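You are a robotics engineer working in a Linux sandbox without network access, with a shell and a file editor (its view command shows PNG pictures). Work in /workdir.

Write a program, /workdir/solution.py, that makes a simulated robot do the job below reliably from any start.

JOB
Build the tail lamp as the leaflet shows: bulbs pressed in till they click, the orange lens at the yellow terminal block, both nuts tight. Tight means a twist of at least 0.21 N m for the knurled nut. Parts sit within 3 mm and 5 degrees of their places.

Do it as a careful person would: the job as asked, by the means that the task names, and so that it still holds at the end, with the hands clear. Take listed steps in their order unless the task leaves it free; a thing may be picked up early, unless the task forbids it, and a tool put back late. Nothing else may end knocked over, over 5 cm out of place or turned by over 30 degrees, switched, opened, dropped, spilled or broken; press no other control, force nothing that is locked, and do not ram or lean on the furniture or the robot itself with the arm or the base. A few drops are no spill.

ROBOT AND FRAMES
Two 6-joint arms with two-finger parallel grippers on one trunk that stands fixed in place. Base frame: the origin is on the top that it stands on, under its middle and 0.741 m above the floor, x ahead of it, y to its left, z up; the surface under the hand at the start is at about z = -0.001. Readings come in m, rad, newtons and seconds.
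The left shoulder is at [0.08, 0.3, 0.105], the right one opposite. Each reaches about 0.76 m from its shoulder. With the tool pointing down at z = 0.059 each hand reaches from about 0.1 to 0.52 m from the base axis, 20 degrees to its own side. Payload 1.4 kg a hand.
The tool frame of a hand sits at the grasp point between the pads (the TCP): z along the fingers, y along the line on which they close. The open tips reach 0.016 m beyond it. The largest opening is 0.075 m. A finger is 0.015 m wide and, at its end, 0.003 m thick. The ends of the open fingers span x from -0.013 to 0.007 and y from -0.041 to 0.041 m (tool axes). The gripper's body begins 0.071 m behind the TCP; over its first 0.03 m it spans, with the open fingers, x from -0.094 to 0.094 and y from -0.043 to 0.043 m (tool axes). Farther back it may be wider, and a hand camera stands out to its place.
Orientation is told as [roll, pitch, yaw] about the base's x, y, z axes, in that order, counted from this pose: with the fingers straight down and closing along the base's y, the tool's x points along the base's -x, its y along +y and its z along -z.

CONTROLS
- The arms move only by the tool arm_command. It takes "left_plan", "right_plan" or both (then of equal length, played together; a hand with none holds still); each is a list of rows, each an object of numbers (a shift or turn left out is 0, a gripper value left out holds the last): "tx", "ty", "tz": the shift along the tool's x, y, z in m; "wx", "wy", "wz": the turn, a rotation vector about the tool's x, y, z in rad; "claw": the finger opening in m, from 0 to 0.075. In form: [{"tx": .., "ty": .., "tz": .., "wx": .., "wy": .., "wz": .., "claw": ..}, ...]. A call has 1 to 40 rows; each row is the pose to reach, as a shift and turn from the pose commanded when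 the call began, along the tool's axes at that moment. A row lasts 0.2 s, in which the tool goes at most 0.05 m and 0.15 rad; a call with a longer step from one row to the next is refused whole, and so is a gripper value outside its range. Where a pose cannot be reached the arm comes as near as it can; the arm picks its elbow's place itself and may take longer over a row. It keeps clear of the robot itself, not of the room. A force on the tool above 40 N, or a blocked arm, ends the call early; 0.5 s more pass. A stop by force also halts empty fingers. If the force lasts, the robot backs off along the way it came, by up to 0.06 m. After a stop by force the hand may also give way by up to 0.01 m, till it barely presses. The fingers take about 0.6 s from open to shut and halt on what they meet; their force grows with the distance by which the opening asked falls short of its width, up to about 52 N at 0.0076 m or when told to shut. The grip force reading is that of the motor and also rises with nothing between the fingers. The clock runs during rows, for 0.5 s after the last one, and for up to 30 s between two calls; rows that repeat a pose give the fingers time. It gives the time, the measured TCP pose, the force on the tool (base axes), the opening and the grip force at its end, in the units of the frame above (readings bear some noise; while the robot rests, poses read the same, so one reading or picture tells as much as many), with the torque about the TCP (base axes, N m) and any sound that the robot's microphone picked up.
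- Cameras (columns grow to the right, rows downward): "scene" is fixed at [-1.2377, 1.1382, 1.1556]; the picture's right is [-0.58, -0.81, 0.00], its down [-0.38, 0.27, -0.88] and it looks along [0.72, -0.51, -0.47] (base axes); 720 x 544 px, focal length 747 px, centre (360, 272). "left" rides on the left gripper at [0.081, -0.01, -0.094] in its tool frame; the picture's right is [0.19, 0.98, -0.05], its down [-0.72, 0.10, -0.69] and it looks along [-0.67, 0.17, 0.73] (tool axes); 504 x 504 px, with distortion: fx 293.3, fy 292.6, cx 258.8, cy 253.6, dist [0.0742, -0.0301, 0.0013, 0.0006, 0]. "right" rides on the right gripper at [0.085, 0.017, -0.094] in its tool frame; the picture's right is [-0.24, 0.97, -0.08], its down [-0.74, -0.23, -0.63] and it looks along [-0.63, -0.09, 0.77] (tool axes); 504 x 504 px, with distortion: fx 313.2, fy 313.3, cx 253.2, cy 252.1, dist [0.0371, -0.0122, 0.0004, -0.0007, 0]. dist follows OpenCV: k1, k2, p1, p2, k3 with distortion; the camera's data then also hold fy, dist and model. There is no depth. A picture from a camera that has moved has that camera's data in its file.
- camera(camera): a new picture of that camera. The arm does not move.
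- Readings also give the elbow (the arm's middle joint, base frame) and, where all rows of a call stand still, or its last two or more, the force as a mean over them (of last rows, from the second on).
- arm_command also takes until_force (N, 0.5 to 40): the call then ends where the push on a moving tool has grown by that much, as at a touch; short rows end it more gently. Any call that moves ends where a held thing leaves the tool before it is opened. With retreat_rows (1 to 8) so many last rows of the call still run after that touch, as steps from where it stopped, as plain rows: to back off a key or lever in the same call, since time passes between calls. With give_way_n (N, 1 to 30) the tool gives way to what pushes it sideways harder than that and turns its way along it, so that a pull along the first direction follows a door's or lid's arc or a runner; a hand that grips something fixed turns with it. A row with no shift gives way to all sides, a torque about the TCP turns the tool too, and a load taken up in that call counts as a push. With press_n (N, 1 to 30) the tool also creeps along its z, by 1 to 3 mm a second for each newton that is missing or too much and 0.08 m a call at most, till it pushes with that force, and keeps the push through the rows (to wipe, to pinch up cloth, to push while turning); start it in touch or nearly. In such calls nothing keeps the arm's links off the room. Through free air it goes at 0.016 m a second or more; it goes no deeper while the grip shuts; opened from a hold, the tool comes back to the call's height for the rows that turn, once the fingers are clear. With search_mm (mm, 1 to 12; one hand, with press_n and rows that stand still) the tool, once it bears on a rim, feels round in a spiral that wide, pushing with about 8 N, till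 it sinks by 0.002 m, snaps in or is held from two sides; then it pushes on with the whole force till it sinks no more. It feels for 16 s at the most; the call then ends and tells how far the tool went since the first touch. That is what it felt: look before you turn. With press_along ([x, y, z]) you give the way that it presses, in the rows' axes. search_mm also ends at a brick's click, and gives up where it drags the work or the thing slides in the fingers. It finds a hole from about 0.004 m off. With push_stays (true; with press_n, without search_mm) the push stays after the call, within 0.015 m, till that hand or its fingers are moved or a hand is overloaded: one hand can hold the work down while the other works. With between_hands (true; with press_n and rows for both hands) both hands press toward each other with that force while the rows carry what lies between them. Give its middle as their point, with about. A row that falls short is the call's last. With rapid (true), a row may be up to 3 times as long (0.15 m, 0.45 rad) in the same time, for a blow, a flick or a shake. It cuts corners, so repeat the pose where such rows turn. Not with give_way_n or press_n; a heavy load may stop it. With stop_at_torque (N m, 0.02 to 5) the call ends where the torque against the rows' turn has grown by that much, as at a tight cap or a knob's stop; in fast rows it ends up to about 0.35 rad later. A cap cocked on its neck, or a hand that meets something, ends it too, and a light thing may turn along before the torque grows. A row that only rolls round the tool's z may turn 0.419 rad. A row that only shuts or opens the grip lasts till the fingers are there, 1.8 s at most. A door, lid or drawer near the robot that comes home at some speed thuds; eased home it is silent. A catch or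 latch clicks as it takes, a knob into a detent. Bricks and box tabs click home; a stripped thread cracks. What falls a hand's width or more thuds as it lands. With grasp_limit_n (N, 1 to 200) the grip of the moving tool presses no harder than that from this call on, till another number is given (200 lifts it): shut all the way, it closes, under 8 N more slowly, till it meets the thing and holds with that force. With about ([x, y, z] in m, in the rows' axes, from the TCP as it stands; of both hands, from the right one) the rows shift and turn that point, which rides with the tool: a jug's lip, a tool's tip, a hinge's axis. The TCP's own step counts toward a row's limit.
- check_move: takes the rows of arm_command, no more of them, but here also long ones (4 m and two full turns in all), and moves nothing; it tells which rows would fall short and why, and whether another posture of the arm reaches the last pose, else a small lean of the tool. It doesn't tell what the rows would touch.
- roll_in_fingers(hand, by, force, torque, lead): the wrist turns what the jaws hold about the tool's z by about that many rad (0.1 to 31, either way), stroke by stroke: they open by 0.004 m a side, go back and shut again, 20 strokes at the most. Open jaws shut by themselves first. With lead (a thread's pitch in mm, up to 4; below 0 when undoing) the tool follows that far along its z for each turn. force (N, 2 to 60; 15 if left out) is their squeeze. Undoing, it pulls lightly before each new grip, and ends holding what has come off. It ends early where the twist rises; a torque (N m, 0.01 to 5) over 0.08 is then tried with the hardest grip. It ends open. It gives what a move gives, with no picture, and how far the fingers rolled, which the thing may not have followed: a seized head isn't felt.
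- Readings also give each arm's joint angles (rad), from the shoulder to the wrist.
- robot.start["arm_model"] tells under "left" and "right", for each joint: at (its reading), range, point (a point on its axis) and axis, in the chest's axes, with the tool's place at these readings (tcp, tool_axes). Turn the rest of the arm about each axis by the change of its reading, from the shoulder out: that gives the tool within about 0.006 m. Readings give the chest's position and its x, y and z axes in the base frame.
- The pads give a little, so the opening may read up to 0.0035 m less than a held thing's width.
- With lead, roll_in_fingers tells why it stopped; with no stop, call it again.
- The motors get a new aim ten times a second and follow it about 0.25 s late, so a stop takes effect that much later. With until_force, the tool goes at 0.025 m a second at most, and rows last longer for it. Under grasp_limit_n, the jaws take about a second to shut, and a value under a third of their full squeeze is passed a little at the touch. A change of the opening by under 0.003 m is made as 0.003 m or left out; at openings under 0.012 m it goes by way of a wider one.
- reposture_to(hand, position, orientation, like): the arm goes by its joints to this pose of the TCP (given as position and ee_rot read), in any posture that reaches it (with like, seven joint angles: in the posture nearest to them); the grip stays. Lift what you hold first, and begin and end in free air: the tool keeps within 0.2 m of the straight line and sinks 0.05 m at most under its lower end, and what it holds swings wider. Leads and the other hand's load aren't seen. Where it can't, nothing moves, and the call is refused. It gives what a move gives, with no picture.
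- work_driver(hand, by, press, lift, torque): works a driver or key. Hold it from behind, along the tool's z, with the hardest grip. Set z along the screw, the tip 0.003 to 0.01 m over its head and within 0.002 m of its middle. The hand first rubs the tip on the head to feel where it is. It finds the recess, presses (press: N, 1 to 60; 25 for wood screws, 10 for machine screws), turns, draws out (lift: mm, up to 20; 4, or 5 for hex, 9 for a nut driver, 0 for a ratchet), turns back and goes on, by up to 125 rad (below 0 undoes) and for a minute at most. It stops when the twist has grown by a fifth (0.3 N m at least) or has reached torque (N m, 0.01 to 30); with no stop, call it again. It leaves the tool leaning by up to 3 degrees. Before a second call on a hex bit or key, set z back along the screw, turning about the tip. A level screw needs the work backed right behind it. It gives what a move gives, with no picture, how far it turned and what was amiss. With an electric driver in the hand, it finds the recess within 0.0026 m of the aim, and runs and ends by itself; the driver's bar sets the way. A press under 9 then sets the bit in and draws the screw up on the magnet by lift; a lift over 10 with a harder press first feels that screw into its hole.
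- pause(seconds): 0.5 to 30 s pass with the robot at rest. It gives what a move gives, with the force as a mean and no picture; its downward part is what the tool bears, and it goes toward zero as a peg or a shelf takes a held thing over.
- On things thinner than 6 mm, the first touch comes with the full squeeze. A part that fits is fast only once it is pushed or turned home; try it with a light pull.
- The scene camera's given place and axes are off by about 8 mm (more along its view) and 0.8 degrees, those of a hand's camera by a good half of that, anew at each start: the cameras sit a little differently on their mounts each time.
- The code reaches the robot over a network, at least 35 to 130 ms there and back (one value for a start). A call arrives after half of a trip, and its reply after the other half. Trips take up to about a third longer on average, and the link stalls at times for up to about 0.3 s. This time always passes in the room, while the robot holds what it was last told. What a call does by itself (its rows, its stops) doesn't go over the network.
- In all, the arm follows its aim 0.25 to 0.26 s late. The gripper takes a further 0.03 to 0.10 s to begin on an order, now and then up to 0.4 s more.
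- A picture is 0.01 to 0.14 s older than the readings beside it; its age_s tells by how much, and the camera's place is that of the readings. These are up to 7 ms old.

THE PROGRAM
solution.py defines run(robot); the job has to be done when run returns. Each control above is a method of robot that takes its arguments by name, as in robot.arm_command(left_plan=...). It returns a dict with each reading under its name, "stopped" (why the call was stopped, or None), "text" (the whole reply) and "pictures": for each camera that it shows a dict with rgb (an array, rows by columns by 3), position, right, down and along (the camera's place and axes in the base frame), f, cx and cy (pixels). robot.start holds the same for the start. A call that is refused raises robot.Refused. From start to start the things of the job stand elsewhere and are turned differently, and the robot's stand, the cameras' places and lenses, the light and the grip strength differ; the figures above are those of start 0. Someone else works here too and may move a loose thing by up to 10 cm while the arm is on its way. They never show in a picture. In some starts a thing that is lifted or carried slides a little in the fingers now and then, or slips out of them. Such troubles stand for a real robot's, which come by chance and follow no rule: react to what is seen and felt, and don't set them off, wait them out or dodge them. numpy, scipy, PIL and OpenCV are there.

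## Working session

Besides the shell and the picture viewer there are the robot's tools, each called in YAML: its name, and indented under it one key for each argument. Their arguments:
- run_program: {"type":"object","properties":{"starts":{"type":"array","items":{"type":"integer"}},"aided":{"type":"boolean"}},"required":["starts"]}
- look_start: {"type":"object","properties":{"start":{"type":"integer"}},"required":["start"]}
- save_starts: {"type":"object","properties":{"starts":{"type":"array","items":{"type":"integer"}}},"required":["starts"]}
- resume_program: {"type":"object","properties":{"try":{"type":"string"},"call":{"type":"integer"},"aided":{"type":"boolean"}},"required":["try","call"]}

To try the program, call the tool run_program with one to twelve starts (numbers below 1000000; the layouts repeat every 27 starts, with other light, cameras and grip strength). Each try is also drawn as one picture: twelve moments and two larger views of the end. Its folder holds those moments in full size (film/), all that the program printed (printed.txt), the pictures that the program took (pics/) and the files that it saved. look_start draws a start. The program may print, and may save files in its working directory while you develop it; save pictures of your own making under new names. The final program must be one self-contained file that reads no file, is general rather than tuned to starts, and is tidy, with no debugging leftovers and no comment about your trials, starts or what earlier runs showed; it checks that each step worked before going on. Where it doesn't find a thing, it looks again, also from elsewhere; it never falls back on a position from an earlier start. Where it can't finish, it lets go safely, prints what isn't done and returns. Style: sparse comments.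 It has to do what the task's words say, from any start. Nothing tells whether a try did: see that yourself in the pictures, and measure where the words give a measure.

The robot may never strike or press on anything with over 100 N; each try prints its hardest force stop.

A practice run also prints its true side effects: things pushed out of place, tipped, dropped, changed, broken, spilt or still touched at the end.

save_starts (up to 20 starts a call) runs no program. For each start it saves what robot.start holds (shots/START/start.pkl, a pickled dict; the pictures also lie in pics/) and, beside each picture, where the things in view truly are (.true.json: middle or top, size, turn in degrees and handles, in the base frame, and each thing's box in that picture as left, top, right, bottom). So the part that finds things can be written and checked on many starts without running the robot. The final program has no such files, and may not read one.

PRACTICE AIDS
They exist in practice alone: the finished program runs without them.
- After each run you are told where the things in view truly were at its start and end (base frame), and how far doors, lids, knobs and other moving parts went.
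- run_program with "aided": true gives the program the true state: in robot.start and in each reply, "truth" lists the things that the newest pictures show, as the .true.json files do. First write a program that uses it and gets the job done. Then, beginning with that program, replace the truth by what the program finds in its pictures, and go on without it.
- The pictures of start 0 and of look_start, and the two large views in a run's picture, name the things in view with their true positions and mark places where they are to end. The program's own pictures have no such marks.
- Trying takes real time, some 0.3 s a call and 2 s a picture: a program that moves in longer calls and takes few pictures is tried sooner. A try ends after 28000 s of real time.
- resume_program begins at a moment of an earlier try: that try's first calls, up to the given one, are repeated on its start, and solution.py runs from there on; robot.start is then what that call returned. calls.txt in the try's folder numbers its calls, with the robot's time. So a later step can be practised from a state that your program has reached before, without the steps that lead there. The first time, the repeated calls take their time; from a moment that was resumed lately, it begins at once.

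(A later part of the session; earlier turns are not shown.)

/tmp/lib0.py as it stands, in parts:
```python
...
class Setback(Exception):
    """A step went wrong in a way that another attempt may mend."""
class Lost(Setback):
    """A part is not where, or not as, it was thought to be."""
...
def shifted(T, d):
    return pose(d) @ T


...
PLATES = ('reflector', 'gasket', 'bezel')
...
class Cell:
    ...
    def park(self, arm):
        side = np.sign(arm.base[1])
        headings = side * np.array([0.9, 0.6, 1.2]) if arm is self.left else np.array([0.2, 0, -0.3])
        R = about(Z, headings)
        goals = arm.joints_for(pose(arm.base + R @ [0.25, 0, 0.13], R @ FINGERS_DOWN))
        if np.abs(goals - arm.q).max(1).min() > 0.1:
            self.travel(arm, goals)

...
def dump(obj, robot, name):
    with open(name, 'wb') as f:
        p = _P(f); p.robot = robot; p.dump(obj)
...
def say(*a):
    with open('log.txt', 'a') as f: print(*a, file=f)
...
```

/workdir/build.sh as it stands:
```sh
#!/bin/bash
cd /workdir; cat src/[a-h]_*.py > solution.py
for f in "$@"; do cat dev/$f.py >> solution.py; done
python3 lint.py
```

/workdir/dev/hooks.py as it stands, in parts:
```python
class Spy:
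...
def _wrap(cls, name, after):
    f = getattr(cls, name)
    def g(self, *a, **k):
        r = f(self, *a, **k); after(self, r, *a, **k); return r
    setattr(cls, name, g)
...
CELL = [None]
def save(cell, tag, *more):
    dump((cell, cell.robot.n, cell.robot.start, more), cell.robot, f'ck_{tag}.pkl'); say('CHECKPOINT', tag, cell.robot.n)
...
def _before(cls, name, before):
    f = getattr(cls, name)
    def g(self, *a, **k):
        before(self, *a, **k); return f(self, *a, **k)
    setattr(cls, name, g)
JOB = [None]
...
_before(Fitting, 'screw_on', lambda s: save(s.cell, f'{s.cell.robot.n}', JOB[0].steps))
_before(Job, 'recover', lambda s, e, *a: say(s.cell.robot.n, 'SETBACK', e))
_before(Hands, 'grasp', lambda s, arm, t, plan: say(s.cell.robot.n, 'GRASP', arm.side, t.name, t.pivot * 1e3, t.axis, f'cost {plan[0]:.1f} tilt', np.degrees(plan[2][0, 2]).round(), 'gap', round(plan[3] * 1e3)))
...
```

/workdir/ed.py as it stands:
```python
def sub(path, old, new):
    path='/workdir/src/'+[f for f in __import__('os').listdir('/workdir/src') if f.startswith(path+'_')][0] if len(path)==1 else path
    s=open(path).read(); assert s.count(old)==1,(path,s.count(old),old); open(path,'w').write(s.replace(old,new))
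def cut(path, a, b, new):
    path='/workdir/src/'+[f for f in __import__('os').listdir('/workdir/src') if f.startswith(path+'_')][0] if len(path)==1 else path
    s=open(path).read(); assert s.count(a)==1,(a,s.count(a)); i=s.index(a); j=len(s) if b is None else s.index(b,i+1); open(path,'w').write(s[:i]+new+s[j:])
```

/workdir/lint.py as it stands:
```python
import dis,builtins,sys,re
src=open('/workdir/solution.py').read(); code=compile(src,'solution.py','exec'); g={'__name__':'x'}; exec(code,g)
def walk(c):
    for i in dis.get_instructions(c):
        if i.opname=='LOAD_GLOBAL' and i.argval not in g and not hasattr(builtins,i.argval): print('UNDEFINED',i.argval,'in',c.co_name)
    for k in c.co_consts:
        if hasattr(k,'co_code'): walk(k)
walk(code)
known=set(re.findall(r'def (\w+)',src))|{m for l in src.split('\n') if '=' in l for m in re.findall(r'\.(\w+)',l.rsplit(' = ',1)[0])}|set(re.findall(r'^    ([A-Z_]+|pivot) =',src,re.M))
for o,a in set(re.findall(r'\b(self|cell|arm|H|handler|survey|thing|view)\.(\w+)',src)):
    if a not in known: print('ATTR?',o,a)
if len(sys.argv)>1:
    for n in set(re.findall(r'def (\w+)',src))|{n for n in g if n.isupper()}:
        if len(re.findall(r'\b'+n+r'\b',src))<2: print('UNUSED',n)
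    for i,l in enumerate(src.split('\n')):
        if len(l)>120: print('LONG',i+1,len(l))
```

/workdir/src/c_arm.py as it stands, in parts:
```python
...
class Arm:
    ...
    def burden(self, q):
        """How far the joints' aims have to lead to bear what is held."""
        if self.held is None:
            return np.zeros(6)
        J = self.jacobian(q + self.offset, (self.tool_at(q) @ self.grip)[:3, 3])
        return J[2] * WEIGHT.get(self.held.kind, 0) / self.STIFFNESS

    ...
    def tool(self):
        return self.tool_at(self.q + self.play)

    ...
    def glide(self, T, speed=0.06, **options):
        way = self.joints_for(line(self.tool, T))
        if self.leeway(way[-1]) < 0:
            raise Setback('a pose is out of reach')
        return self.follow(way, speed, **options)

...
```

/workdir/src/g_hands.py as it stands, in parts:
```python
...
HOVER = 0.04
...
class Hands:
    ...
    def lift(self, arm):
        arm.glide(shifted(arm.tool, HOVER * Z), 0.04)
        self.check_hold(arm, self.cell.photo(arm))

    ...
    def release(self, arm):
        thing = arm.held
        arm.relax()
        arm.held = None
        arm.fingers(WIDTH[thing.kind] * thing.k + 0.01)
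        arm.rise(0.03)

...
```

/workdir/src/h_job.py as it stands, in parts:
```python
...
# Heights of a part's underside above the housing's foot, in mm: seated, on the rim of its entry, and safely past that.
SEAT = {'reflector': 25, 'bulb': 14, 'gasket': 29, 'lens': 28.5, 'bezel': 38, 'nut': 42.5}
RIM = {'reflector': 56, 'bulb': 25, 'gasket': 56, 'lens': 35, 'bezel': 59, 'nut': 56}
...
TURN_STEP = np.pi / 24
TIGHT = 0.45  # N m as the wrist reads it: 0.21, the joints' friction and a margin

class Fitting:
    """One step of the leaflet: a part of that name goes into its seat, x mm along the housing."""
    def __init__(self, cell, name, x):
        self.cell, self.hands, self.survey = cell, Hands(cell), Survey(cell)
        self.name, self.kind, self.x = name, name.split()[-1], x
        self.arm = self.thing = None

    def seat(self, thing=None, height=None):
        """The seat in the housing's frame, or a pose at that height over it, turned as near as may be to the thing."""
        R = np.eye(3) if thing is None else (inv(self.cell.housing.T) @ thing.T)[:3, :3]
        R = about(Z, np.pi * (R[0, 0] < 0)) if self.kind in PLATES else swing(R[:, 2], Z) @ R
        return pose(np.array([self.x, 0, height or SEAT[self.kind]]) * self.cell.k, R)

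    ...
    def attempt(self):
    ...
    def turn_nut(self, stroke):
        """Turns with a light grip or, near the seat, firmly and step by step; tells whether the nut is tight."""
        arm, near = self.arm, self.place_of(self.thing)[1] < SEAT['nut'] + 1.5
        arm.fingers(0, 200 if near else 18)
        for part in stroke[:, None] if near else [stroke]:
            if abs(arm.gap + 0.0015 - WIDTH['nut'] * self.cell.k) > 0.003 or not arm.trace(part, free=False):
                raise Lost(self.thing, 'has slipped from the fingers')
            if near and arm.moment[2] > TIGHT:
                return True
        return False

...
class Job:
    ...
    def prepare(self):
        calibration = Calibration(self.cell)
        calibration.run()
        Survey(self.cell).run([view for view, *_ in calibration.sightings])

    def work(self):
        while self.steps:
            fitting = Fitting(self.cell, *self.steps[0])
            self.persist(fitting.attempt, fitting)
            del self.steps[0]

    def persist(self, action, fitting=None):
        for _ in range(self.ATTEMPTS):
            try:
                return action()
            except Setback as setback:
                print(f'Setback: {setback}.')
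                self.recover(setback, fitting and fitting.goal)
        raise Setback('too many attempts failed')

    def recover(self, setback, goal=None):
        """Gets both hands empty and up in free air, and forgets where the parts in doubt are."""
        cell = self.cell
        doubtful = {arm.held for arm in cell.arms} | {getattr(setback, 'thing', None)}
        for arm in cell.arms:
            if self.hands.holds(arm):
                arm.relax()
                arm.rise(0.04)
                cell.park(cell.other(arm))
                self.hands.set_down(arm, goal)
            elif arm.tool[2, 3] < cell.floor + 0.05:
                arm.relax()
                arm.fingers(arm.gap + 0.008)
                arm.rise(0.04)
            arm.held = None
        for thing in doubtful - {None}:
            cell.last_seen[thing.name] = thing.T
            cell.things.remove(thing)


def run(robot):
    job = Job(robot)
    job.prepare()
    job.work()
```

resume_program:
  try: "027_start20"
  call: 415

```text
start 20: the program ran to its end; ended at 1076 s after 292 calls; force stops 0; side effects: none; picture: runs/036_start20/film.png
truly, at the start (base frame, m): lamp housing middle [0.242, 0.134, 0.037], turned -96.0 degrees; reflector plate middle [0.199, -0.296, 0.019], turned -96.0 degrees; cork gasket middle [0.281, -0.304, 0.02], turned 84.0 degrees; lamp bezel middle [0.363, -0.312, 0.018], turned 84.0 degrees; orange lens middle [0.342, -0.002, 0.022], turned 134.0 degrees; red lens middle [0.387, 0.115, 0.022], turned -165.0 degrees; white lens middle [0.379, 0.242, 0.022], turned -64.0 degrees; push-in bulb middle [0.256, 0.332, 0.027], turned -29.0 degrees; push-in bulb middle [0.313, 0.315, 0.027], turned 104.0 degrees; push-in bulb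 middle [0.437, 0.342, 0.018], turned -97.0 degrees; knurled nut middle [0.293, 0.356, 0.016], turned -95.0 degrees; knurled nut middle [0.356, 0.38, 0.016], turned 112.0 degrees; lamp board middle [0.325, 0.199, 0.008], turned -96.0 degrees; plate board middle [0.276, -0.303, 0.008], turned -96.0 degrees; tail lamp leaflet middle [0.596, 0.011, 0.132], turned -93.0 degrees
truly, at the end (base frame, m): lamp housing middle [0.241, 0.133, 0.037], turned -96.0 degrees; reflector plate middle [0.25, 0.132, 0.035], turned -96.0 degrees; cork gasket middle [0.249, 0.133, 0.04], turned 84.0 degrees; lamp bezel middle [0.249, 0.132, 0.047], turned 85.0 degrees; orange lens middle [0.255, 0.191, 0.052], turned 144.0 degrees; red lens middle [0.25, 0.133, 0.052], turned 158.0 degrees; white lens middle [0.244, 0.075, 0.052], turned -114.0 degrees; knurled nut middle [0.261, 0.25, 0.06], turned -148.0 degrees; knurled nut middle [0.238, 0.015, 0.06], turned 15.0 degrees; lamp board middle [0.325, 0.199, 0.008], turned -96.0 degrees; plate board middle [0.276, -0.303, 0.008], turned -96.0 degrees; tail lamp leaflet middle [0.596, 0.011, 0.132], turned -93.0 degrees
```

```bash
cd /workdir && ./lg 036 20 70 170; tail -5 runs/036_start20/log.txt | cut -c1-200
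```

```text
415 STEP nut -112.0 cpu 1
417 GRASP left nut [294.82 353.83 18.44] [-0. 0.01 1. ] cost 1.0 tilt 0.0 gap 43
 track grasp nut 0.77 credit 0.77 [ 0.34 0.64 -0.65 13.1 4.8 -0.1 ]
436 observe nut [-113.08 -0.21 69.52] ax [-0.53 1.24] yaw 30.65 sup [ 0.61 35. 0.76 13. 0.63 61. 0.82 31. ] trim [-0.24 0.34 0.24 1.13 2.35 0.21] grip [ 1.41 -0.59 20.42]
 track check_hold nut 0.63 credit 0.63 [ 0.42 -0.7 -0.46 15.27 34.65 -0.26]
440 observe nut [-112.33 0.01 48.84] ax [0.83 2.63] yaw 30.88 sup [ 0.62 35. 0.71 13. 0.67 54. 0.73 23. ] trim [-0.08 0.42 0.06 0.93 3.16 0.86] grip [ 1.21 -1.14 20.81] [
455 TURN 48.0 32 False 12
462 TURN 47.1 32 False 8
469 TURN 46.6 32 False 6
477 TURN 46.0 32 False 6
484 TURN 45.4 32 False 8
492 TURN 44.9 32 False 8
500 TURN 44.7 32 False 9
538 TURN 44.0 32 False 2 7 8 9 13 4 3 3 8 7 10 6 4 5 3 3 8 5 6 7 7 7 8 6 7 10 7 10 8 6 3 9
565 TURN 43.0 32 True 8 6 8 8 5 6 8 9 7 9 9 7 11 12 4 12 19 29 42 42 53
 track verify nut 0.75 credit 0.75 [-0.02 -0.03 0.72 38.34 -0.08 -3.92]
570 VERIFY nut 0.75 [-112.3 0.28 43.25] ax [2.19 0.21] yaw -0.24
570 STEP nut 112.0 cpu 9
572 GRASP left nut [358.39 377.4 18.68] [0.01 0.02 1. ] cost 1.3 tilt 0.0 gap 43
 track grasp nut 0.68 credit 0.68 [ 1.01 0.16 -1.96 -0.6 26.69 -14.34]
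583 settle left 1.0 -> 0.3 in 5 [0.08 0.02 0.28]
 track check_hold nut 0.56 credit 0.56 [ 0.7 0.27 0.04 27.33 -62.87 0.53]
594 observe nut [110.19 1.41 68.72] ax [ 2.3 -4.22] yaw -59.99 sup [ 0.56 35. 0.56 5. 0.13 19. 0.68 36. ] trim [ 0.08 0.11 1.48 -2.33 -2.78 -3.74] grip [ 0.85 -0.17 21.27
598 observe nut [113.14 -1. 46.91] ax [-0.35 1.47] yaw -60.01 sup [ 0.69 35. 0. 9. 0.35 15. 0.81 24. ] trim [ 0.02 0.32 -0.07 1.04 0.53 0.49] grip [ 0.43 -0.05 21.97] [ 0
611 TURN 48.5 31 False 11
618 TURN 48.0 31 False 8
625 TURN 47.3 31 False 8
632 TURN 46.7 31 False 9
640 TURN 46.0 31 False 12
648 TURN 45.5 31 False 8
656 TURN 45.0 31 False 8
665 TURN 44.0 31 False 10
702 TURN 43.5 31 True 7 7 10 10 6 9 8 11 5 6 10 11 9 6 10 11 8 9 9 8 6 9 10 10 8 8 13 24 36 51
 track verify nut 0.79 credit 0.79 [ -0.08 -0.08 0.55 -38.55 9.57 -4.17]
707 VERIFY nut 0.79 [112.51 -0.13 43.05] ax [-2.25 0.33] yaw -0.22
665 TURN 44.0 31 False 10
671   settle left 2.0 -> 0.6 in 1 [ 0.38  0.53 -0.15]
702 TURN 43.5 31 True 7 7 10 10 6 9 8 11 5 6 10 11 9 6 10 11 8 9 9 8 6 9 10 10 8 8 13 24 36 51
  track verify nut 0.79 credit 0.79 [ -0.08  -0.08   0.55 -38.55   9.57  -4.17]
707 VERIFY nut 0.79 [112.51  -0.13  43.05] ax [-2.25  0.33] yaw -0.22
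```

View /workdir/runs/036_start20/film.png

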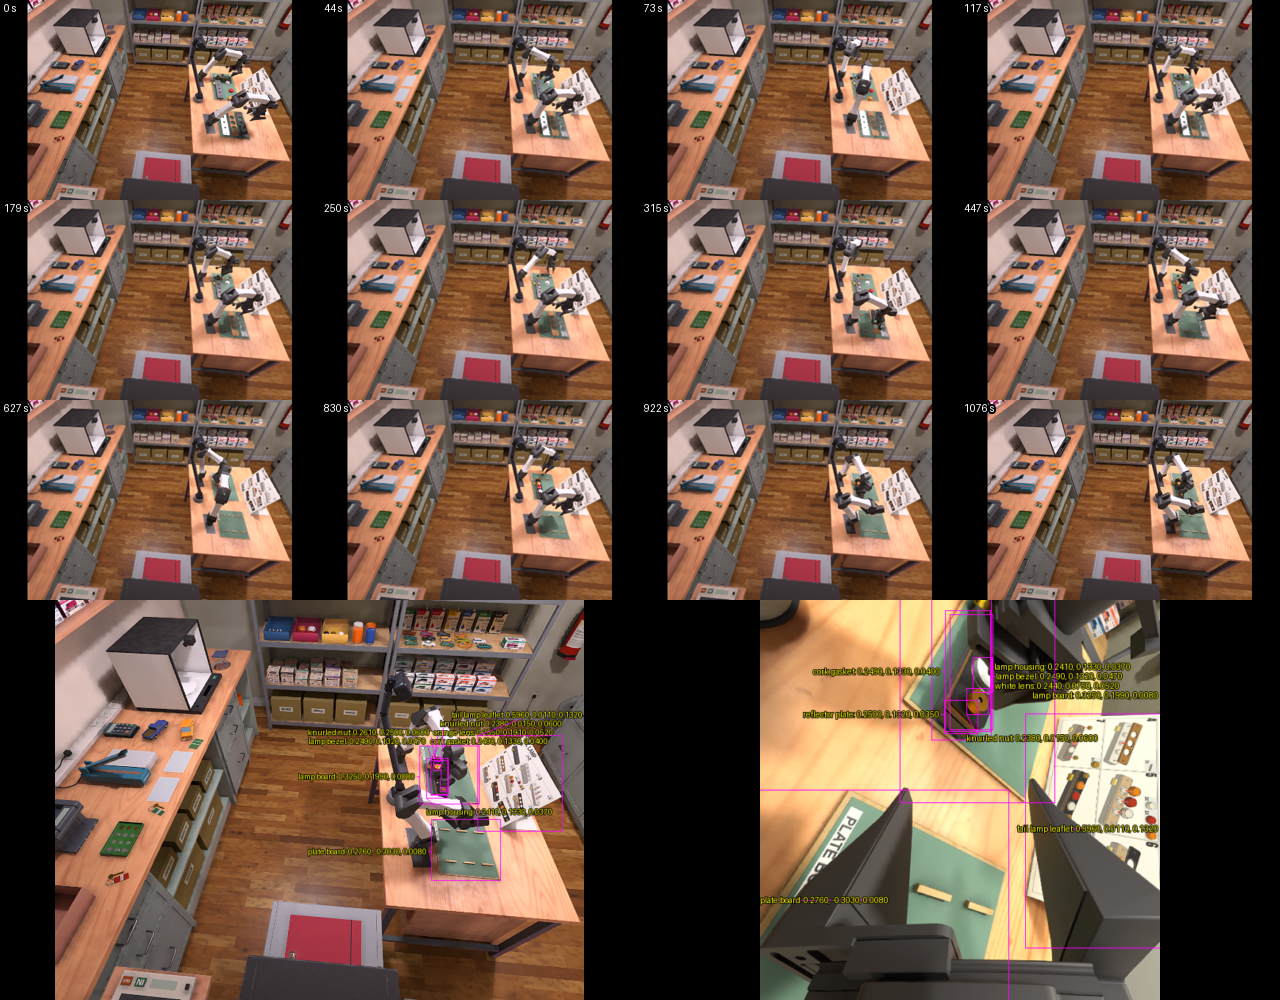

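```bash
cd /workdir
python3 - <<'EOF'
from ed import *
sub('h',"'nut': 42.5}","'nut': 42.8}")
sub('h',"TIGHT = 0.45  # N m as the wrist reads it: 0.21, the joints' friction and a margin","TIGHT = 0.21 + 0.12  # N m, with a margin for the noise in the wrist's reading")
sub('h',"        self.arm = self.thing = None\n","        self.arm = self.thing = None\n        self.idle_twists = [0.1]\n")
sub('h',"""            if near and arm.moment[2] > TIGHT:
                return True
""","""            if not near:
                self.idle_twists.append(arm.moment[2])
            elif arm.moment[2] > np.median(self.idle_twists) + TIGHT:
                return True
""")
sub('g',"""        arm.glide(shifted(arm.tool, HOVER * Z), 0.04)
        self.check_hold""","""        start = arm.tool
        arm.bias = arm.bias + arm.burden(arm.q)
        arm.glide(shifted(start, 0.02 * Z), 0.03, free=False)
        if arm.tool[2, 3] < start[2, 3] + 0.013 and arm.force[2] < -4:
            arm.glide(start, 0.02, free=False)
            thing = arm.held
            self.release(arm)
            raise Lost(thing, 'is stuck where it lies')
        arm.glide(shifted(start, HOVER * Z), 0.04)
        self.check_hold""")
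cut('h',"def run(robot):",None,'''def run(robot):
    job = Job(robot)
    try:
        job.prepare()
        job.work()
    except (Setback, robot.Refused) as reason:
        print(f'Stopped: {reason}.')
    job.withdraw()
    print('Not done: ' + ', '.join(name for name, _ in job.steps) if job.steps else 'The tail lamp is built.')
''')
sub('h',"""            cell.things.remove(thing)

""","""            cell.things.remove(thing)

    def withdraw(self):
        for arm in self.cell.arms[::-1] * 2:
            try:
                self.recover()
                self.cell.park(arm)
            except (Setback, self.cell.robot.Refused) as reason:
                print(f'While withdrawing: {reason}.')

""")
cut('h',"    def work(self):","        \"\"\"Gets both hands",'''    def work(self):
        while self.steps:
            self.persist(Fitting(self.cell, *self.steps[0]))
            del self.steps[0]

    def persist(self, fitting):
        trouble = None
        for _ in range(self.ATTEMPTS):
            try:
                if trouble:
                    self.recover(getattr(trouble, 'thing', None), fitting.goal)
                return fitting.attempt()
            except (Setback, self.cell.robot.Refused) as setback:
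                print(f'Setback: {setback}.')
                trouble = setback
        raise Setback('too many attempts failed')

    def recover(self, lost=None, goal=None):
''')
sub('h',"| {getattr(setback, 'thing', None)}","| {lost}")
sub('h',"for thing in doubtful - {None}:","for thing in doubtful & set(cell.things):")
sub('/workdir/dev/hooks.py',"_before(Job, 'recover', lambda s, e, *a: say(s.cell.robot.n, 'SETBACK', e))","def print(*a): say(CELL[0].robot.n, 'PRINT', *a)")
EOF
cat >> dev/hooks.py <<'EOF'
_lift = Hands.lift
def lift(self, arm):
    log = self.cell.robot.log; n = len(log); z = arm.reading[2, 3]; name = arm.held.name
    try: _lift(self, arm)
    finally:
        r = log[n][3]
        if name in PLATES: say(self.cell.robot.n, 'LIFT', name, f"{(r[arm.side + '_position'][2] - z) * 1e3:.1f}", r[arm.side + '_contact_force'], r[arm.side + '_moment'])
Hands.lift = lift
def _prep(self, r): save(self.cell, 'survey', self.steps)
_wrap(Job, 'prepare', _prep)
def _init(self, r, robot): JOB[0] = self; CELL[0] = self.cell
_wrap(Job, '__init__', _init)
EOF
cat > dev/r_p5.py <<'EOF'
_run = run
def run(robot):
    try: _run(Spy(robot))
    except Exception: say('EXC', traceback.format_exc())
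    say(f'cpu {time.process_time():.0f}')
    pickle.dump(CELL[0].robot.log, open('calls.pkl', 'wb'))
EOF
cat > sm <<'EOF'
#!/bin/bash
# sm RUN : one summary per start
for d in /workdir/runs/$1_start*; do echo "== $(basename $d) steps $(grep -c VERIFY $d/log.txt) obs $(grep -c observe $d/log.txt) $(tail -1 $d/log.txt | cut -c1-30)"; grep "PRINT\|Error\|'stopped'" $d/log.txt | sed "s/  */ /g; s/; the commanded.*//; s/PRINT //; s/arm_command {'stopped': //" | cut -c1-${2:-130} | head -${3:-14}; done
EOF
chmod +x sm; ./build.sh dbg hooks r_p5; df -h /workdir | tail -1; du -sh runs
```

```text
/dev/vda        252G  5.1G   77G   7% /
3.0G	runs
```

run_program:
  starts: [162,164,165,166,167,168,169,170,171,172,173,174]

```text
start 162: the program crashed; ended at 94 s after 73 calls; force stops 0; side effects: none; picture: runs/037_start162/film.png
truly, at the start (base frame, m): lamp housing middle [0.231, 0.126, 0.036], turned -94.0 degrees; reflector plate middle [0.201, -0.305, 0.018], turned -94.0 degrees; cork gasket middle [0.28, -0.315, 0.019], turned 88.0 degrees; lamp bezel middle [0.356, -0.3, 0.017], turned 86.0 degrees; orange lens middle [0.421, 0.2, 0.022], turned 96.0 degrees; red lens middle [0.33, 0.12, 0.022], turned -94.0 degrees; white lens middle [0.358, 0.045, 0.022], turned 167.0 degrees; push-in bulb middle [0.32, 0.307, 0.026], turned -68.0 degrees; push-in bulb middle [0.424, 0.324, 0.018], turned 144.0 degrees; knurled nut middle [0.298, 0.392, 0.016], turned 63.0 degrees; knurled nut middle [0.426, 0.388, 0.016], turned 52.0 degrees; lamp board middle [0.311, 0.193, 0.008], turned -94.0 degrees; plate board middle [0.274, -0.311, 0.008], turned -94.0 degrees; tail lamp leaflet middle [0.594, 0.015, 0.132], turned -94.0 degrees
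truly, at the end (base frame, m): lamp housing middle [0.231, 0.126, 0.036], turned -94.0 degrees; reflector plate middle [0.201, -0.305, 0.018], turned -94.0 degrees; cork gasket middle [0.28, -0.315, 0.019], turned 88.0 degrees; lamp bezel middle [0.356, -0.3, 0.017], turned 86.0 degrees; orange lens middle [0.421, 0.2, 0.022], turned 96.0 degrees; red lens middle [0.33, 0.12, 0.022], turned -94.0 degrees; push-in bulb middle [0.263, 0.311, 0.026], turned -37.0 degrees; push-in bulb middle [0.32, 0.307, 0.026], turned -68.0 degrees; push-in bulb middle [0.424, 0.324, 0.018], turned 144.0 degrees; knurled nut middle [0.298, 0.392, 0.016], turned 63.0 degrees; knurled nut middle [0.426, 0.388, 0.016], turned 52.0 degrees; plate board middle [0.274, -0.311, 0.008], turned -94.0 degrees; lamp board middle [0.311, 0.193, 0.008], turned -94.0 degrees
Traceback (most recent call last):
  File "solution.py", line 2089, in run
    try: _run(Spy(robot))
         ~~~~^^^^^^^^^^^^
  File "solution.py", line 1930, in run
    job.prepare()
    ~~~~~~~~~~~^^
  File "solution.py", line 2003, in g
    r = f(self, *a, **k); after(self, r, *a, **k); return r
  File "solution.py", line 1880, in prepare
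    Survey(self.cell).run([view for view, *_ in calibration.sightings])
    ~~~~~~~~~~~~~~~~~~~~~^^^^^^^^^^^^^^^^^^^^^^^^^^^^^^^^^^^^^^^^^^^^^^
  File "solution.py", line 1355, in run
    self.find_plates(PLATES, cell.board.at([505, 10, 10]))
    ~~~~~~~~~~~~~~~~^^^^^^^^^^^^^^^^^^^^^^^^^^^^^^^^^^^^^^
  File "solution.py", line 1369, in find_plates
    missing = [name for name in missing if not self.search(name, self.places(middle, (0.18, 0.12)), [view])]
                                               ~~~~~~~~~~~^^^^^^^^^^^^^^^^^^^^^^^^^^^^^^^^^^^^^^^^^^^^^^^^^
  File "solution.py", line 2003, in g
    r = f(self, *a, **k); after(self, r, *a, **k); return r
                          ~~~~~^^^^^^^^^^^^^^^^^^
  File "solution.py", line 2058, in _search
    c = self.cell; say(c.robot.n, 'SEARCH', name, [t.pivot * 1e3 for t in r], np.array(sorted([m for m, _ in SEEN])[::-1][:wanted + 2]), f'cpu {time.process_time():.0f}'); SEEN.clear()
                   ~~~^^^^^^^^^^^^^^^^^^^^^^^^^^^^^^^^^^^^^^^^^^^^^^^^^^^^^^^^^^^^^^^^^^^^^^^^^^^^^^^^^^^^^^^^^^^^^^^^^^^^^^^^^^^^^^^^^^^^^^^^^^^^^^^^^^^^^^^^^^^^^^^^^^^^
  File "solution.py", line 1971, in say
    with open('log.txt', 'a') as f: print(*a, file=f)
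                                    ~~~~~^^^^^^^^^^^^
TypeError: print() got an unexpected keyword argument 'file'

During handling of the above exception, another exception occurred:

Traceback (most recent call last):
  File "solution.py", line 2090, in run
    except Exception: say('EXC', traceback.format_exc())
                      ~~~^^^^^^^^^^^^^^^^^^^^^^^^^^^^^^^
  File "solution.py", line 1971, in say
    with open('log.txt', 'a') as f: print(*a, file=f)
                                    ~~~~~^^^^^^^^^^^^
TypeError: print() got an unexpected keyword argument 'file'

start 164: the program crashed; ended at 112 s after 77 calls; force stops 0; side effects: none; picture: runs/037_start164/film.png
truly, at the start (base frame, m): lamp housing middle [0.223, 0.158, 0.028], turned -86.0 degrees; reflector plate middle [0.253, -0.277, 0.013], turned -86.0 degrees; cork gasket middle [0.328, -0.272, 0.014], turned 94.0 degrees; lamp bezel middle [0.401, -0.274, 0.012], turned 93.0 degrees; orange lens middle [0.319, 0.085, 0.015], turned 100.0 degrees; red lens middle [0.354, 0.175, 0.015], turned -44.0 degrees; white lens middle [0.398, 0.249, 0.015], turned -2.0 degrees; push-in bulb middle [0.229, 0.337, 0.019], turned -52.0 degrees; push-in bulb middle [0.284, 0.276, 0.011], turned 174.0 degrees; push-in bulb middle [0.418, 0.317, 0.008], turned -41.0 degrees; knurled nut middle [0.224, 0.426, 0.009], turned -59.0 degrees; knurled nut middle [0.291, 0.377, 0.009], turned 175.0 degrees; plate board middle [0.323, -0.272, 0.002], turned -86.0 degrees; lamp board middle [0.29, 0.232, 0.002], turned -86.0 degrees; tail lamp leaflet middle [0.593, 0.031, 0.126], turned -86.0 degrees
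truly, at the end (base frame, m): lamp housing middle [0.223, 0.158, 0.028], turned -86.0 degrees; reflector plate middle [0.253, -0.277, 0.013], turned -86.0 degrees; cork gasket middle [0.328, -0.272, 0.014], turned 94.0 degrees; lamp bezel middle [0.401, -0.274, 0.012], turned 93.0 degrees; orange lens middle [0.319, 0.085, 0.015], turned 100.0 degrees; red lens middle [0.354, 0.175, 0.015], turned -44.0 degrees; white lens middle [0.398, 0.249, 0.015], turned -2.0 degrees; push-in bulb middle [0.229, 0.337, 0.019], turned -52.0 degrees; push-in bulb middle [0.284, 0.276, 0.011], turned 174.0 degrees; push-in bulb middle [0.418, 0.317, 0.008], turned -41.0 degrees; knurled nut middle [0.224, 0.426, 0.009], turned -59.0 degrees; knurled nut middle [0.291, 0.377, 0.009], turned 175.0 degrees; plate board middle [0.323, -0.272, 0.002], turned -86.0 degrees; lamp board middle [0.29, 0.232, 0.002], turned -86.0 degrees; tail lamp leaflet middle [0.593, 0.031, 0.126], turned -86.0 degrees
Traceback (most recent call last):
  File "solution.py", line 2089, in run
    try: _run(Spy(robot))
         ~~~~^^^^^^^^^^^^
  File "solution.py", line 1930, in run
    job.prepare()
    ~~~~~~~~~~~^^
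  File "solution.py", line 2003, in g
    r = f(self, *a, **k); after(self, r, *a, **k); return r
  File "solution.py", line 1880, in prepare
    Survey(self.cell).run([view for view, *_ in calibration.sightings])
    ~~~~~~~~~~~~~~~~~~~~~^^^^^^^^^^^^^^^^^^^^^^^^^^^^^^^^^^^^^^^^^^^^^^
  File "solution.py", line 1355, in run
    self.find_plates(PLATES, cell.board.at([505, 10, 10]))
    ~~~~~~~~~~~~~~~~^^^^^^^^^^^^^^^^^^^^^^^^^^^^^^^^^^^^^^
  File "solution.py", line 1369, in find_plates
    missing = [name for name in missing if not self.search(name, self.places(middle, (0.18, 0.12)), [view])]
                                               ~~~~~~~~~~~^^^^^^^^^^^^^^^^^^^^^^^^^^^^^^^^^^^^^^^^^^^^^^^^^
  File "solution.py", line 2003, in g
    r = f(self, *a, **k); after(self, r, *a, **k); return r
                          ~~~~~^^^^^^^^^^^^^^^^^^
  File "solution.py", line 2058, in _search
    c = self.cell; say(c.robot.n, 'SEARCH', name, [t.pivot * 1e3 for t in r], np.array(sorted([m for m, _ in SEEN])[::-1][:wanted + 2]), f'cpu {time.process_time():.0f}'); SEEN.clear()
                   ~~~^^^^^^^^^^^^^^^^^^^^^^^^^^^^^^^^^^^^^^^^^^^^^^^^^^^^^^^^^^^^^^^^^^^^^^^^^^^^^^^^^^^^^^^^^^^^^^^^^^^^^^^^^^^^^^^^^^^^^^^^^^^^^^^^^^^^^^^^^^^^^^^^^^^^
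  File "solution.py", line 1971, in say
    with open('log.txt', 'a') as f: print(*a, file=f)
                                    ~~~~~^^^^^^^^^^^^
TypeError: print() got an unexpected keyword argument 'file'

During handling of the above exception, another exception occurred:

Traceback (most recent call last):
  File "solution.py", line 2090, in run
    except Exception: say('EXC', traceback.format_exc())
                      ~~~^^^^^^^^^^^^^^^^^^^^^^^^^^^^^^^
  File "solution.py", line 1971, in say
    with open('log.txt', 'a') as f: print(*a, file=f)
                                    ~~~~~^^^^^^^^^^^^
TypeError: print() got an unexpected keyword argument 'file'

start 165: the program crashed; ended at 107 s after 71 calls; force stops 0; side effects: none; picture: runs/037_start165/film.png
truly, at the start (base frame, m): lamp housing middle [0.206, 0.182, 0.028], turned -90.0 degrees; reflector plate middle [0.201, -0.254, 0.014], turned -90.0 degrees; cork gasket middle [0.285, -0.254, 0.015], turned 90.0 degrees; lamp bezel middle [0.365, -0.254, 0.013], turned 90.0 degrees; orange lens middle [0.323, 0.121, 0.015], turned 26.0 degrees; red lens middle [0.402, 0.272, 0.015], turned -96.0 degrees; white lens middle [0.33, 0.197, 0.015], turned -55.0 degrees; push-in bulb middle [0.309, 0.36, 0.011], turned 83.0 degrees; push-in bulb middle [0.393, 0.322, 0.011], turned 6.0 degrees; knurled nut middle [0.401, 0.381, 0.009], turned -54.0 degrees; lamp board middle [0.278, 0.251, 0.002], turned -90.0 degrees; plate board middle [0.278, -0.254, 0.003], turned -90.0 degrees; tail lamp leaflet middle [0.567, 0.04, 0.126], turned -88.0 degrees
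truly, at the end (base frame, m): lamp housing middle [0.206, 0.182, 0.028], turned -90.0 degrees; reflector plate middle [0.201, -0.254, 0.014], turned -90.0 degrees; cork gasket middle [0.285, -0.254, 0.015], turned 90.0 degrees; lamp bezel middle [0.365, -0.254, 0.013], turned 90.0 degrees; orange lens middle [0.323, 0.121, 0.015], turned 26.0 degrees; red lens middle [0.402, 0.272, 0.015], turned -96.0 degrees; white lens middle [0.33, 0.197, 0.015], turned -55.0 degrees; push-in bulb middle [0.225, 0.338, 0.019], turned -41.0 degrees; push-in bulb middle [0.309, 0.36, 0.011], turned 83.0 degrees; knurled nut middle [0.25, 0.416, 0.009], turned -108.0 degrees; plate board middle [0.278, -0.254, 0.003], turned -90.0 degrees; lamp board middle [0.278, 0.251, 0.002], turned -90.0 degrees
Traceback (most recent call last):
  File "solution.py", line 2089, in run
    try: _run(Spy(robot))
         ~~~~^^^^^^^^^^^^
  File "solution.py", line 1930, in run
    job.prepare()
    ~~~~~~~~~~~^^
  File "solution.py", line 2003, in g
    r = f(self, *a, **k); after(self, r, *a, **k); return r
  File "solution.py", line 1880, in prepare
    Survey(self.cell).run([view for view, *_ in calibration.sightings])
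    ~~~~~~~~~~~~~~~~~~~~~^^^^^^^^^^^^^^^^^^^^^^^^^^^^^^^^^^^^^^^^^^^^^^
  File "solution.py", line 1355, in run
    self.find_plates(PLATES, cell.board.at([505, 10, 10]))
    ~~~~~~~~~~~~~~~~^^^^^^^^^^^^^^^^^^^^^^^^^^^^^^^^^^^^^^
  File "solution.py", line 1369, in find_plates
    missing = [name for name in missing if not self.search(name, self.places(middle, (0.18, 0.12)), [view])]
                                               ~~~~~~~~~~~^^^^^^^^^^^^^^^^^^^^^^^^^^^^^^^^^^^^^^^^^^^^^^^^^
  File "solution.py", line 2003, in g
    r = f(self, *a, **k); after(self, r, *a, **k); return r
                          ~~~~~^^^^^^^^^^^^^^^^^^
  File "solution.py", line 2058, in _search
    c = self.cell; say(c.robot.n, 'SEARCH', name, [t.pivot * 1e3 for t in r], np.array(sorted([m for m, _ in SEEN])[::-1][:wanted + 2]), f'cpu {time.process_time():.0f}'); SEEN.clear()
                   ~~~^^^^^^^^^^^^^^^^^^^^^^^^^^^^^^^^^^^^^^^^^^^^^^^^^^^^^^^^^^^^^^^^^^^^^^^^^^^^^^^^^^^^^^^^^^^^^^^^^^^^^^^^^^^^^^^^^^^^^^^^^^^^^^^^^^^^^^^^^^^^^^^^^^^^
  File "solution.py", line 1971, in say
    with open('log.txt', 'a') as f: print(*a, file=f)
                                    ~~~~~^^^^^^^^^^^^
TypeError: print() got an unexpected keyword argument 'file'

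During handling of the above exception, another exception occurred:

Traceback (most recent call last):
  File "solution.py", line 2090, in run
    except Exception: say('EXC', traceback.format_exc())
                      ~~~^^^^^^^^^^^^^^^^^^^^^^^^^^^^^^^
  File "solution.py", line 1971, in say
    with open('log.txt', 'a') as f: print(*a, file=f)
                                    ~~~~~^^^^^^^^^^^^
TypeError: print() got an unexpected keyword argument 'file'

start 166: the program crashed; ended at 112 s after 74 calls; force stops 0; side effects: none; picture: runs/037_start166/film.png
truly, at the start (base frame, m): lamp housing middle [0.269, 0.203, 0.028], turned -91.0 degrees; reflector plate middle [0.255, -0.236, 0.016], turned -91.0 degrees; cork gasket middle [0.329, -0.241, 0.017], turned -94.0 degrees; lamp bezel middle [0.408, -0.24, 0.015], turned 89.0 degrees; orange lens middle [0.397, 0.137, 0.015], turned 168.0 degrees; red lens middle [0.452, 0.295, 0.015], turned 17.0 degrees; white lens middle [0.367, 0.255, 0.015], turned -85.0 degrees; push-in bulb middle [0.271, 0.386, 0.019], turned 14.0 degrees; push-in bulb middle [0.353, 0.332, 0.012], turned -37.0 degrees; push-in bulb middle [0.43, 0.359, 0.012], turned -69.0 degrees; knurled nut middle [0.33, 0.428, 0.01], turned -97.0 degrees; knurled nut middle [0.439, 0.477, 0.002], turned -66.0 degrees; lamp board middle [0.338, 0.267, 0.003], turned -91.0 degrees; plate board middle [0.327, -0.238, 0.004], turned -91.0 degrees; tail lamp leaflet middle [0.626, 0.029, 0.128], turned -91.0 degrees
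truly, at the end (base frame, m): lamp housing middle [0.269, 0.203, 0.028], turned -91.0 degrees; reflector plate middle [0.255, -0.236, 0.016], turned -91.0 degrees; cork gasket middle [0.329, -0.241, 0.017], turned -94.0 degrees; lamp bezel middle [0.408, -0.24, 0.015], turned 89.0 degrees; orange lens middle [0.397, 0.137, 0.015], turned 168.0 degrees; red lens middle [0.452, 0.295, 0.015], turned 17.0 degrees; white lens middle [0.367, 0.255, 0.015], turned -85.0 degrees; push-in bulb middle [0.271, 0.386, 0.019], turned 14.0 degrees; push-in bulb middle [0.353, 0.332, 0.012], turned -37.0 degrees; push-in bulb middle [0.43, 0.359, 0.012], turned -69.0 degrees; knurled nut middle [0.33, 0.428, 0.01], turned -97.0 degrees; knurled nut middle [0.439, 0.477, 0.002], turned -66.0 degrees; plate board middle [0.327, -0.238, 0.004], turned -91.0 degrees; lamp board middle [0.338, 0.267, 0.003], turned -91.0 degrees; tail lamp leaflet middle [0.626, 0.029, 0.128], turned -91.0 degrees
Traceback (most recent call last):
  File "solution.py", line 2089, in run
    try: _run(Spy(robot))
         ~~~~^^^^^^^^^^^^
  File "solution.py", line 1930, in run
    job.prepare()
    ~~~~~~~~~~~^^
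  File "solution.py", line 2003, in g
    r = f(self, *a, **k); after(self, r, *a, **k); return r
  File "solution.py", line 1880, in prepare
    Survey(self.cell).run([view for view, *_ in calibration.sightings])
    ~~~~~~~~~~~~~~~~~~~~~^^^^^^^^^^^^^^^^^^^^^^^^^^^^^^^^^^^^^^^^^^^^^^
  File "solution.py", line 1355, in run
    self.find_plates(PLATES, cell.board.at([505, 10, 10]))
    ~~~~~~~~~~~~~~~~^^^^^^^^^^^^^^^^^^^^^^^^^^^^^^^^^^^^^^
  File "solution.py", line 1369, in find_plates
    missing = [name for name in missing if not self.search(name, self.places(middle, (0.18, 0.12)), [view])]
                                               ~~~~~~~~~~~^^^^^^^^^^^^^^^^^^^^^^^^^^^^^^^^^^^^^^^^^^^^^^^^^
  File "solution.py", line 2003, in g
    r = f(self, *a, **k); after(self, r, *a, **k); return r
                          ~~~~~^^^^^^^^^^^^^^^^^^
  File "solution.py", line 2058, in _search
    c = self.cell; say(c.robot.n, 'SEARCH', name, [t.pivot * 1e3 for t in r], np.array(sorted([m for m, _ in SEEN])[::-1][:wanted + 2]), f'cpu {time.process_time():.0f}'); SEEN.clear()
                   ~~~^^^^^^^^^^^^^^^^^^^^^^^^^^^^^^^^^^^^^^^^^^^^^^^^^^^^^^^^^^^^^^^^^^^^^^^^^^^^^^^^^^^^^^^^^^^^^^^^^^^^^^^^^^^^^^^^^^^^^^^^^^^^^^^^^^^^^^^^^^^^^^^^^^^^
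  File "solution.py", line 1971, in say
    with open('log.txt', 'a') as f: print(*a, file=f)
                                    ~~~~~^^^^^^^^^^^^
TypeError: print() got an unexpected keyword argument 'file'

During handling of the above exception, another exception occurred:

Traceback (most recent call last):
  File "solution.py", line 2090, in run
    except Exception: say('EXC', traceback.format_exc())
                      ~~~^^^^^^^^^^^^^^^^^^^^^^^^^^^^^^^
  File "solution.py", line 1971, in say
    with open('log.txt', 'a') as f: print(*a, file=f)
                                    ~~~~~^^^^^^^^^^^^
TypeError: print() got an unexpected keyword argument 'file'

start 167: the program crashed; ended at 104 s after 74 calls; force stops 0; side effects: none; picture: runs/037_start167/film.png
truly, at the start (base frame, m): lamp housing middle [0.282, 0.136, 0.035], turned -95.0 degrees; reflector plate middle [0.244, -0.298, 0.019], turned -95.0 degrees; cork gasket middle [0.318, -0.302, 0.02], turned 87.0 degrees; lamp bezel middle [0.392, -0.312, 0.018], turned 85.0 degrees; orange lens middle [0.388, 0.03, 0.022], turned 129.0 degrees; red lens middle [0.477, 0.256, 0.022], turned -10.0 degrees; push-in bulb middle [0.317, 0.313, 0.026], turned 53.0 degrees; push-in bulb middle [0.35, 0.325, 0.018], turned -150.0 degrees; push-in bulb middle [0.548, 0.349, 0.01], turned -128.0 degrees; knurled nut middle [0.322, 0.423, 0.009], turned 39.0 degrees; knurled nut middle [0.436, 0.388, 0.016], turned -129.0 degrees; plate board middle [0.313, -0.304, 0.008], turned -95.0 degrees; lamp board middle [0.361, 0.199, 0.008], turned -95.0 degrees; tail lamp leaflet middle [0.631, -0.063, 0.133], turned -96.0 degrees
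truly, at the end (base frame, m): lamp housing middle [0.282, 0.136, 0.035], turned -95.0 degrees; reflector plate middle [0.244, -0.298, 0.019], turned -95.0 degrees; cork gasket middle [0.318, -0.302, 0.02], turned 87.0 degrees; lamp bezel middle [0.392, -0.312, 0.018], turned 85.0 degrees; orange lens middle [0.388, 0.03, 0.022], turned 129.0 degrees; red lens middle [0.477, 0.256, 0.022], turned -10.0 degrees; white lens middle [0.396, 0.111, 0.022], turned 103.0 degrees; push-in bulb middle [0.317, 0.313, 0.026], turned 53.0 degrees; push-in bulb middle [0.35, 0.325, 0.018], turned -150.0 degrees; knurled nut middle [0.322, 0.423, 0.009], turned 39.0 degrees; knurled nut middle [0.436, 0.388, 0.016], turned -129.0 degrees; plate board middle [0.313, -0.304, 0.008], turned -95.0 degrees; lamp board middle [0.361, 0.199, 0.008], turned -95.0 degrees
Traceback (most recent call last):
  File "solution.py", line 2089, in run
    try: _run(Spy(robot))
         ~~~~^^^^^^^^^^^^
  File "solution.py", line 1930, in run
    job.prepare()
    ~~~~~~~~~~~^^
  File "solution.py", line 2003, in g
    r = f(self, *a, **k); after(self, r, *a, **k); return r
  File "solution.py", line 1880, in prepare
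    Survey(self.cell).run([view for view, *_ in calibration.sightings])
    ~~~~~~~~~~~~~~~~~~~~~^^^^^^^^^^^^^^^^^^^^^^^^^^^^^^^^^^^^^^^^^^^^^^
  File "solution.py", line 1355, in run
    self.find_plates(PLATES, cell.board.at([505, 10, 10]))
    ~~~~~~~~~~~~~~~~^^^^^^^^^^^^^^^^^^^^^^^^^^^^^^^^^^^^^^
  File "solution.py", line 1369, in find_plates
    missing = [name for name in missing if not self.search(name, self.places(middle, (0.18, 0.12)), [view])]
                                               ~~~~~~~~~~~^^^^^^^^^^^^^^^^^^^^^^^^^^^^^^^^^^^^^^^^^^^^^^^^^
  File "solution.py", line 2003, in g
    r = f(self, *a, **k); after(self, r, *a, **k); return r
                          ~~~~~^^^^^^^^^^^^^^^^^^
  File "solution.py", line 2058, in _search
    c = self.cell; say(c.robot.n, 'SEARCH', name, [t.pivot * 1e3 for t in r], np.array(sorted([m for m, _ in SEEN])[::-1][:wanted + 2]), f'cpu {time.process_time():.0f}'); SEEN.clear()
                   ~~~^^^^^^^^^^^^^^^^^^^^^^^^^^^^^^^^^^^^^^^^^^^^^^^^^^^^^^^^^^^^^^^^^^^^^^^^^^^^^^^^^^^^^^^^^^^^^^^^^^^^^^^^^^^^^^^^^^^^^^^^^^^^^^^^^^^^^^^^^^^^^^^^^^^^
  File "solution.py", line 1971, in say
    with open('log.txt', 'a') as f: print(*a, file=f)
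                                    ~~~~~^^^^^^^^^^^^
TypeError: print() got an unexpected keyword argument 'file'

During handling of the above exception, another exception occurred:

Traceback (most recent call last):
  File "solution.py", line 2090, in run
    except Exception: say('EXC', traceback.format_exc())
                      ~~~^^^^^^^^^^^^^^^^^^^^^^^^^^^^^^^
  File "solution.py", line 1971, in say
    with open('log.txt', 'a') as f: print(*a, file=f)
                                    ~~~~~^^^^^^^^^^^^
TypeError: print() got an unexpected keyword argument 'file'

start 168: the program crashed; ended at 112 s after 72 calls; force stops 0; side effects: none; picture: runs/037_start168/film.png
truly, at the start (base frame, m): lamp housing middle [0.245, 0.174, 0.032], turned -92.0 degrees; reflector plate middle [0.227, -0.259, 0.014], turned -92.0 degrees; cork gasket middle [0.311, -0.267, 0.015], turned 89.0 degrees; lamp bezel middle [0.394, -0.265, 0.013], turned 88.0 degrees; orange lens middle [0.358, 0.157, 0.018], turned -13.0 degrees; red lens middle [0.393, 0.276, 0.018], turned 5.0 degrees; white lens middle [0.344, 0.074, 0.018], turned 37.0 degrees; push-in bulb middle [0.242, 0.362, 0.022], turned 80.0 degrees; push-in bulb middle [0.309, 0.322, 0.014], turned -91.0 degrees; push-in bulb middle [0.423, 0.357, 0.013], turned 1.0 degrees; knurled nut middle [0.265, 0.409, 0.012], turned 22.0 degrees; knurled nut middle [0.451, 0.404, 0.012], turned 1.0 degrees; lamp board middle [0.323, 0.243, 0.004], turned -92.0 degrees; plate board middle [0.305, -0.262, 0.004], turned -92.0 degrees; tail lamp leaflet middle [0.605, 0.016, 0.128], turned -93.0 degrees
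truly, at the end (base frame, m): lamp housing middle [0.245, 0.174, 0.032], turned -92.0 degrees; reflector plate middle [0.227, -0.259, 0.014], turned -92.0 degrees; cork gasket middle [0.311, -0.267, 0.015], turned 89.0 degrees; lamp bezel middle [0.394, -0.265, 0.013], turned 88.0 degrees; orange lens middle [0.358, 0.157, 0.018], turned -13.0 degrees; red lens middle [0.393, 0.276, 0.018], turned 5.0 degrees; white lens middle [0.344, 0.074, 0.018], turned 37.0 degrees; push-in bulb middle [0.242, 0.362, 0.022], turned 80.0 degrees; push-in bulb middle [0.309, 0.322, 0.014], turned -91.0 degrees; push-in bulb middle [0.423, 0.357, 0.013], turned 1.0 degrees; knurled nut middle [0.265, 0.409, 0.012], turned 22.0 degrees; knurled nut middle [0.451, 0.404, 0.012], turned 1.0 degrees; plate board middle [0.305, -0.262, 0.004], turned -92.0 degrees; lamp board middle [0.323, 0.243, 0.004], turned -92.0 degrees
Traceback (most recent call last):
  File "solution.py", line 2089, in run
    try: _run(Spy(robot))
         ~~~~^^^^^^^^^^^^
  File "solution.py", line 1930, in run
    job.prepare()
    ~~~~~~~~~~~^^
  File "solution.py", line 2003, in g
    r = f(self, *a, **k); after(self, r, *a, **k); return r
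  File "solution.py", line 1880, in prepare
    Survey(self.cell).run([view for view, *_ in calibration.sightings])
    ~~~~~~~~~~~~~~~~~~~~~^^^^^^^^^^^^^^^^^^^^^^^^^^^^^^^^^^^^^^^^^^^^^^
  File "solution.py", line 1355, in run
    self.find_plates(PLATES, cell.board.at([505, 10, 10]))
    ~~~~~~~~~~~~~~~~^^^^^^^^^^^^^^^^^^^^^^^^^^^^^^^^^^^^^^
  File "solution.py", line 1369, in find_plates
    missing = [name for name in missing if not self.search(name, self.places(middle, (0.18, 0.12)), [view])]
                                               ~~~~~~~~~~~^^^^^^^^^^^^^^^^^^^^^^^^^^^^^^^^^^^^^^^^^^^^^^^^^
  File "solution.py", line 2003, in g
    r = f(self, *a, **k); after(self, r, *a, **k); return r
                          ~~~~~^^^^^^^^^^^^^^^^^^
  File "solution.py", line 2058, in _search
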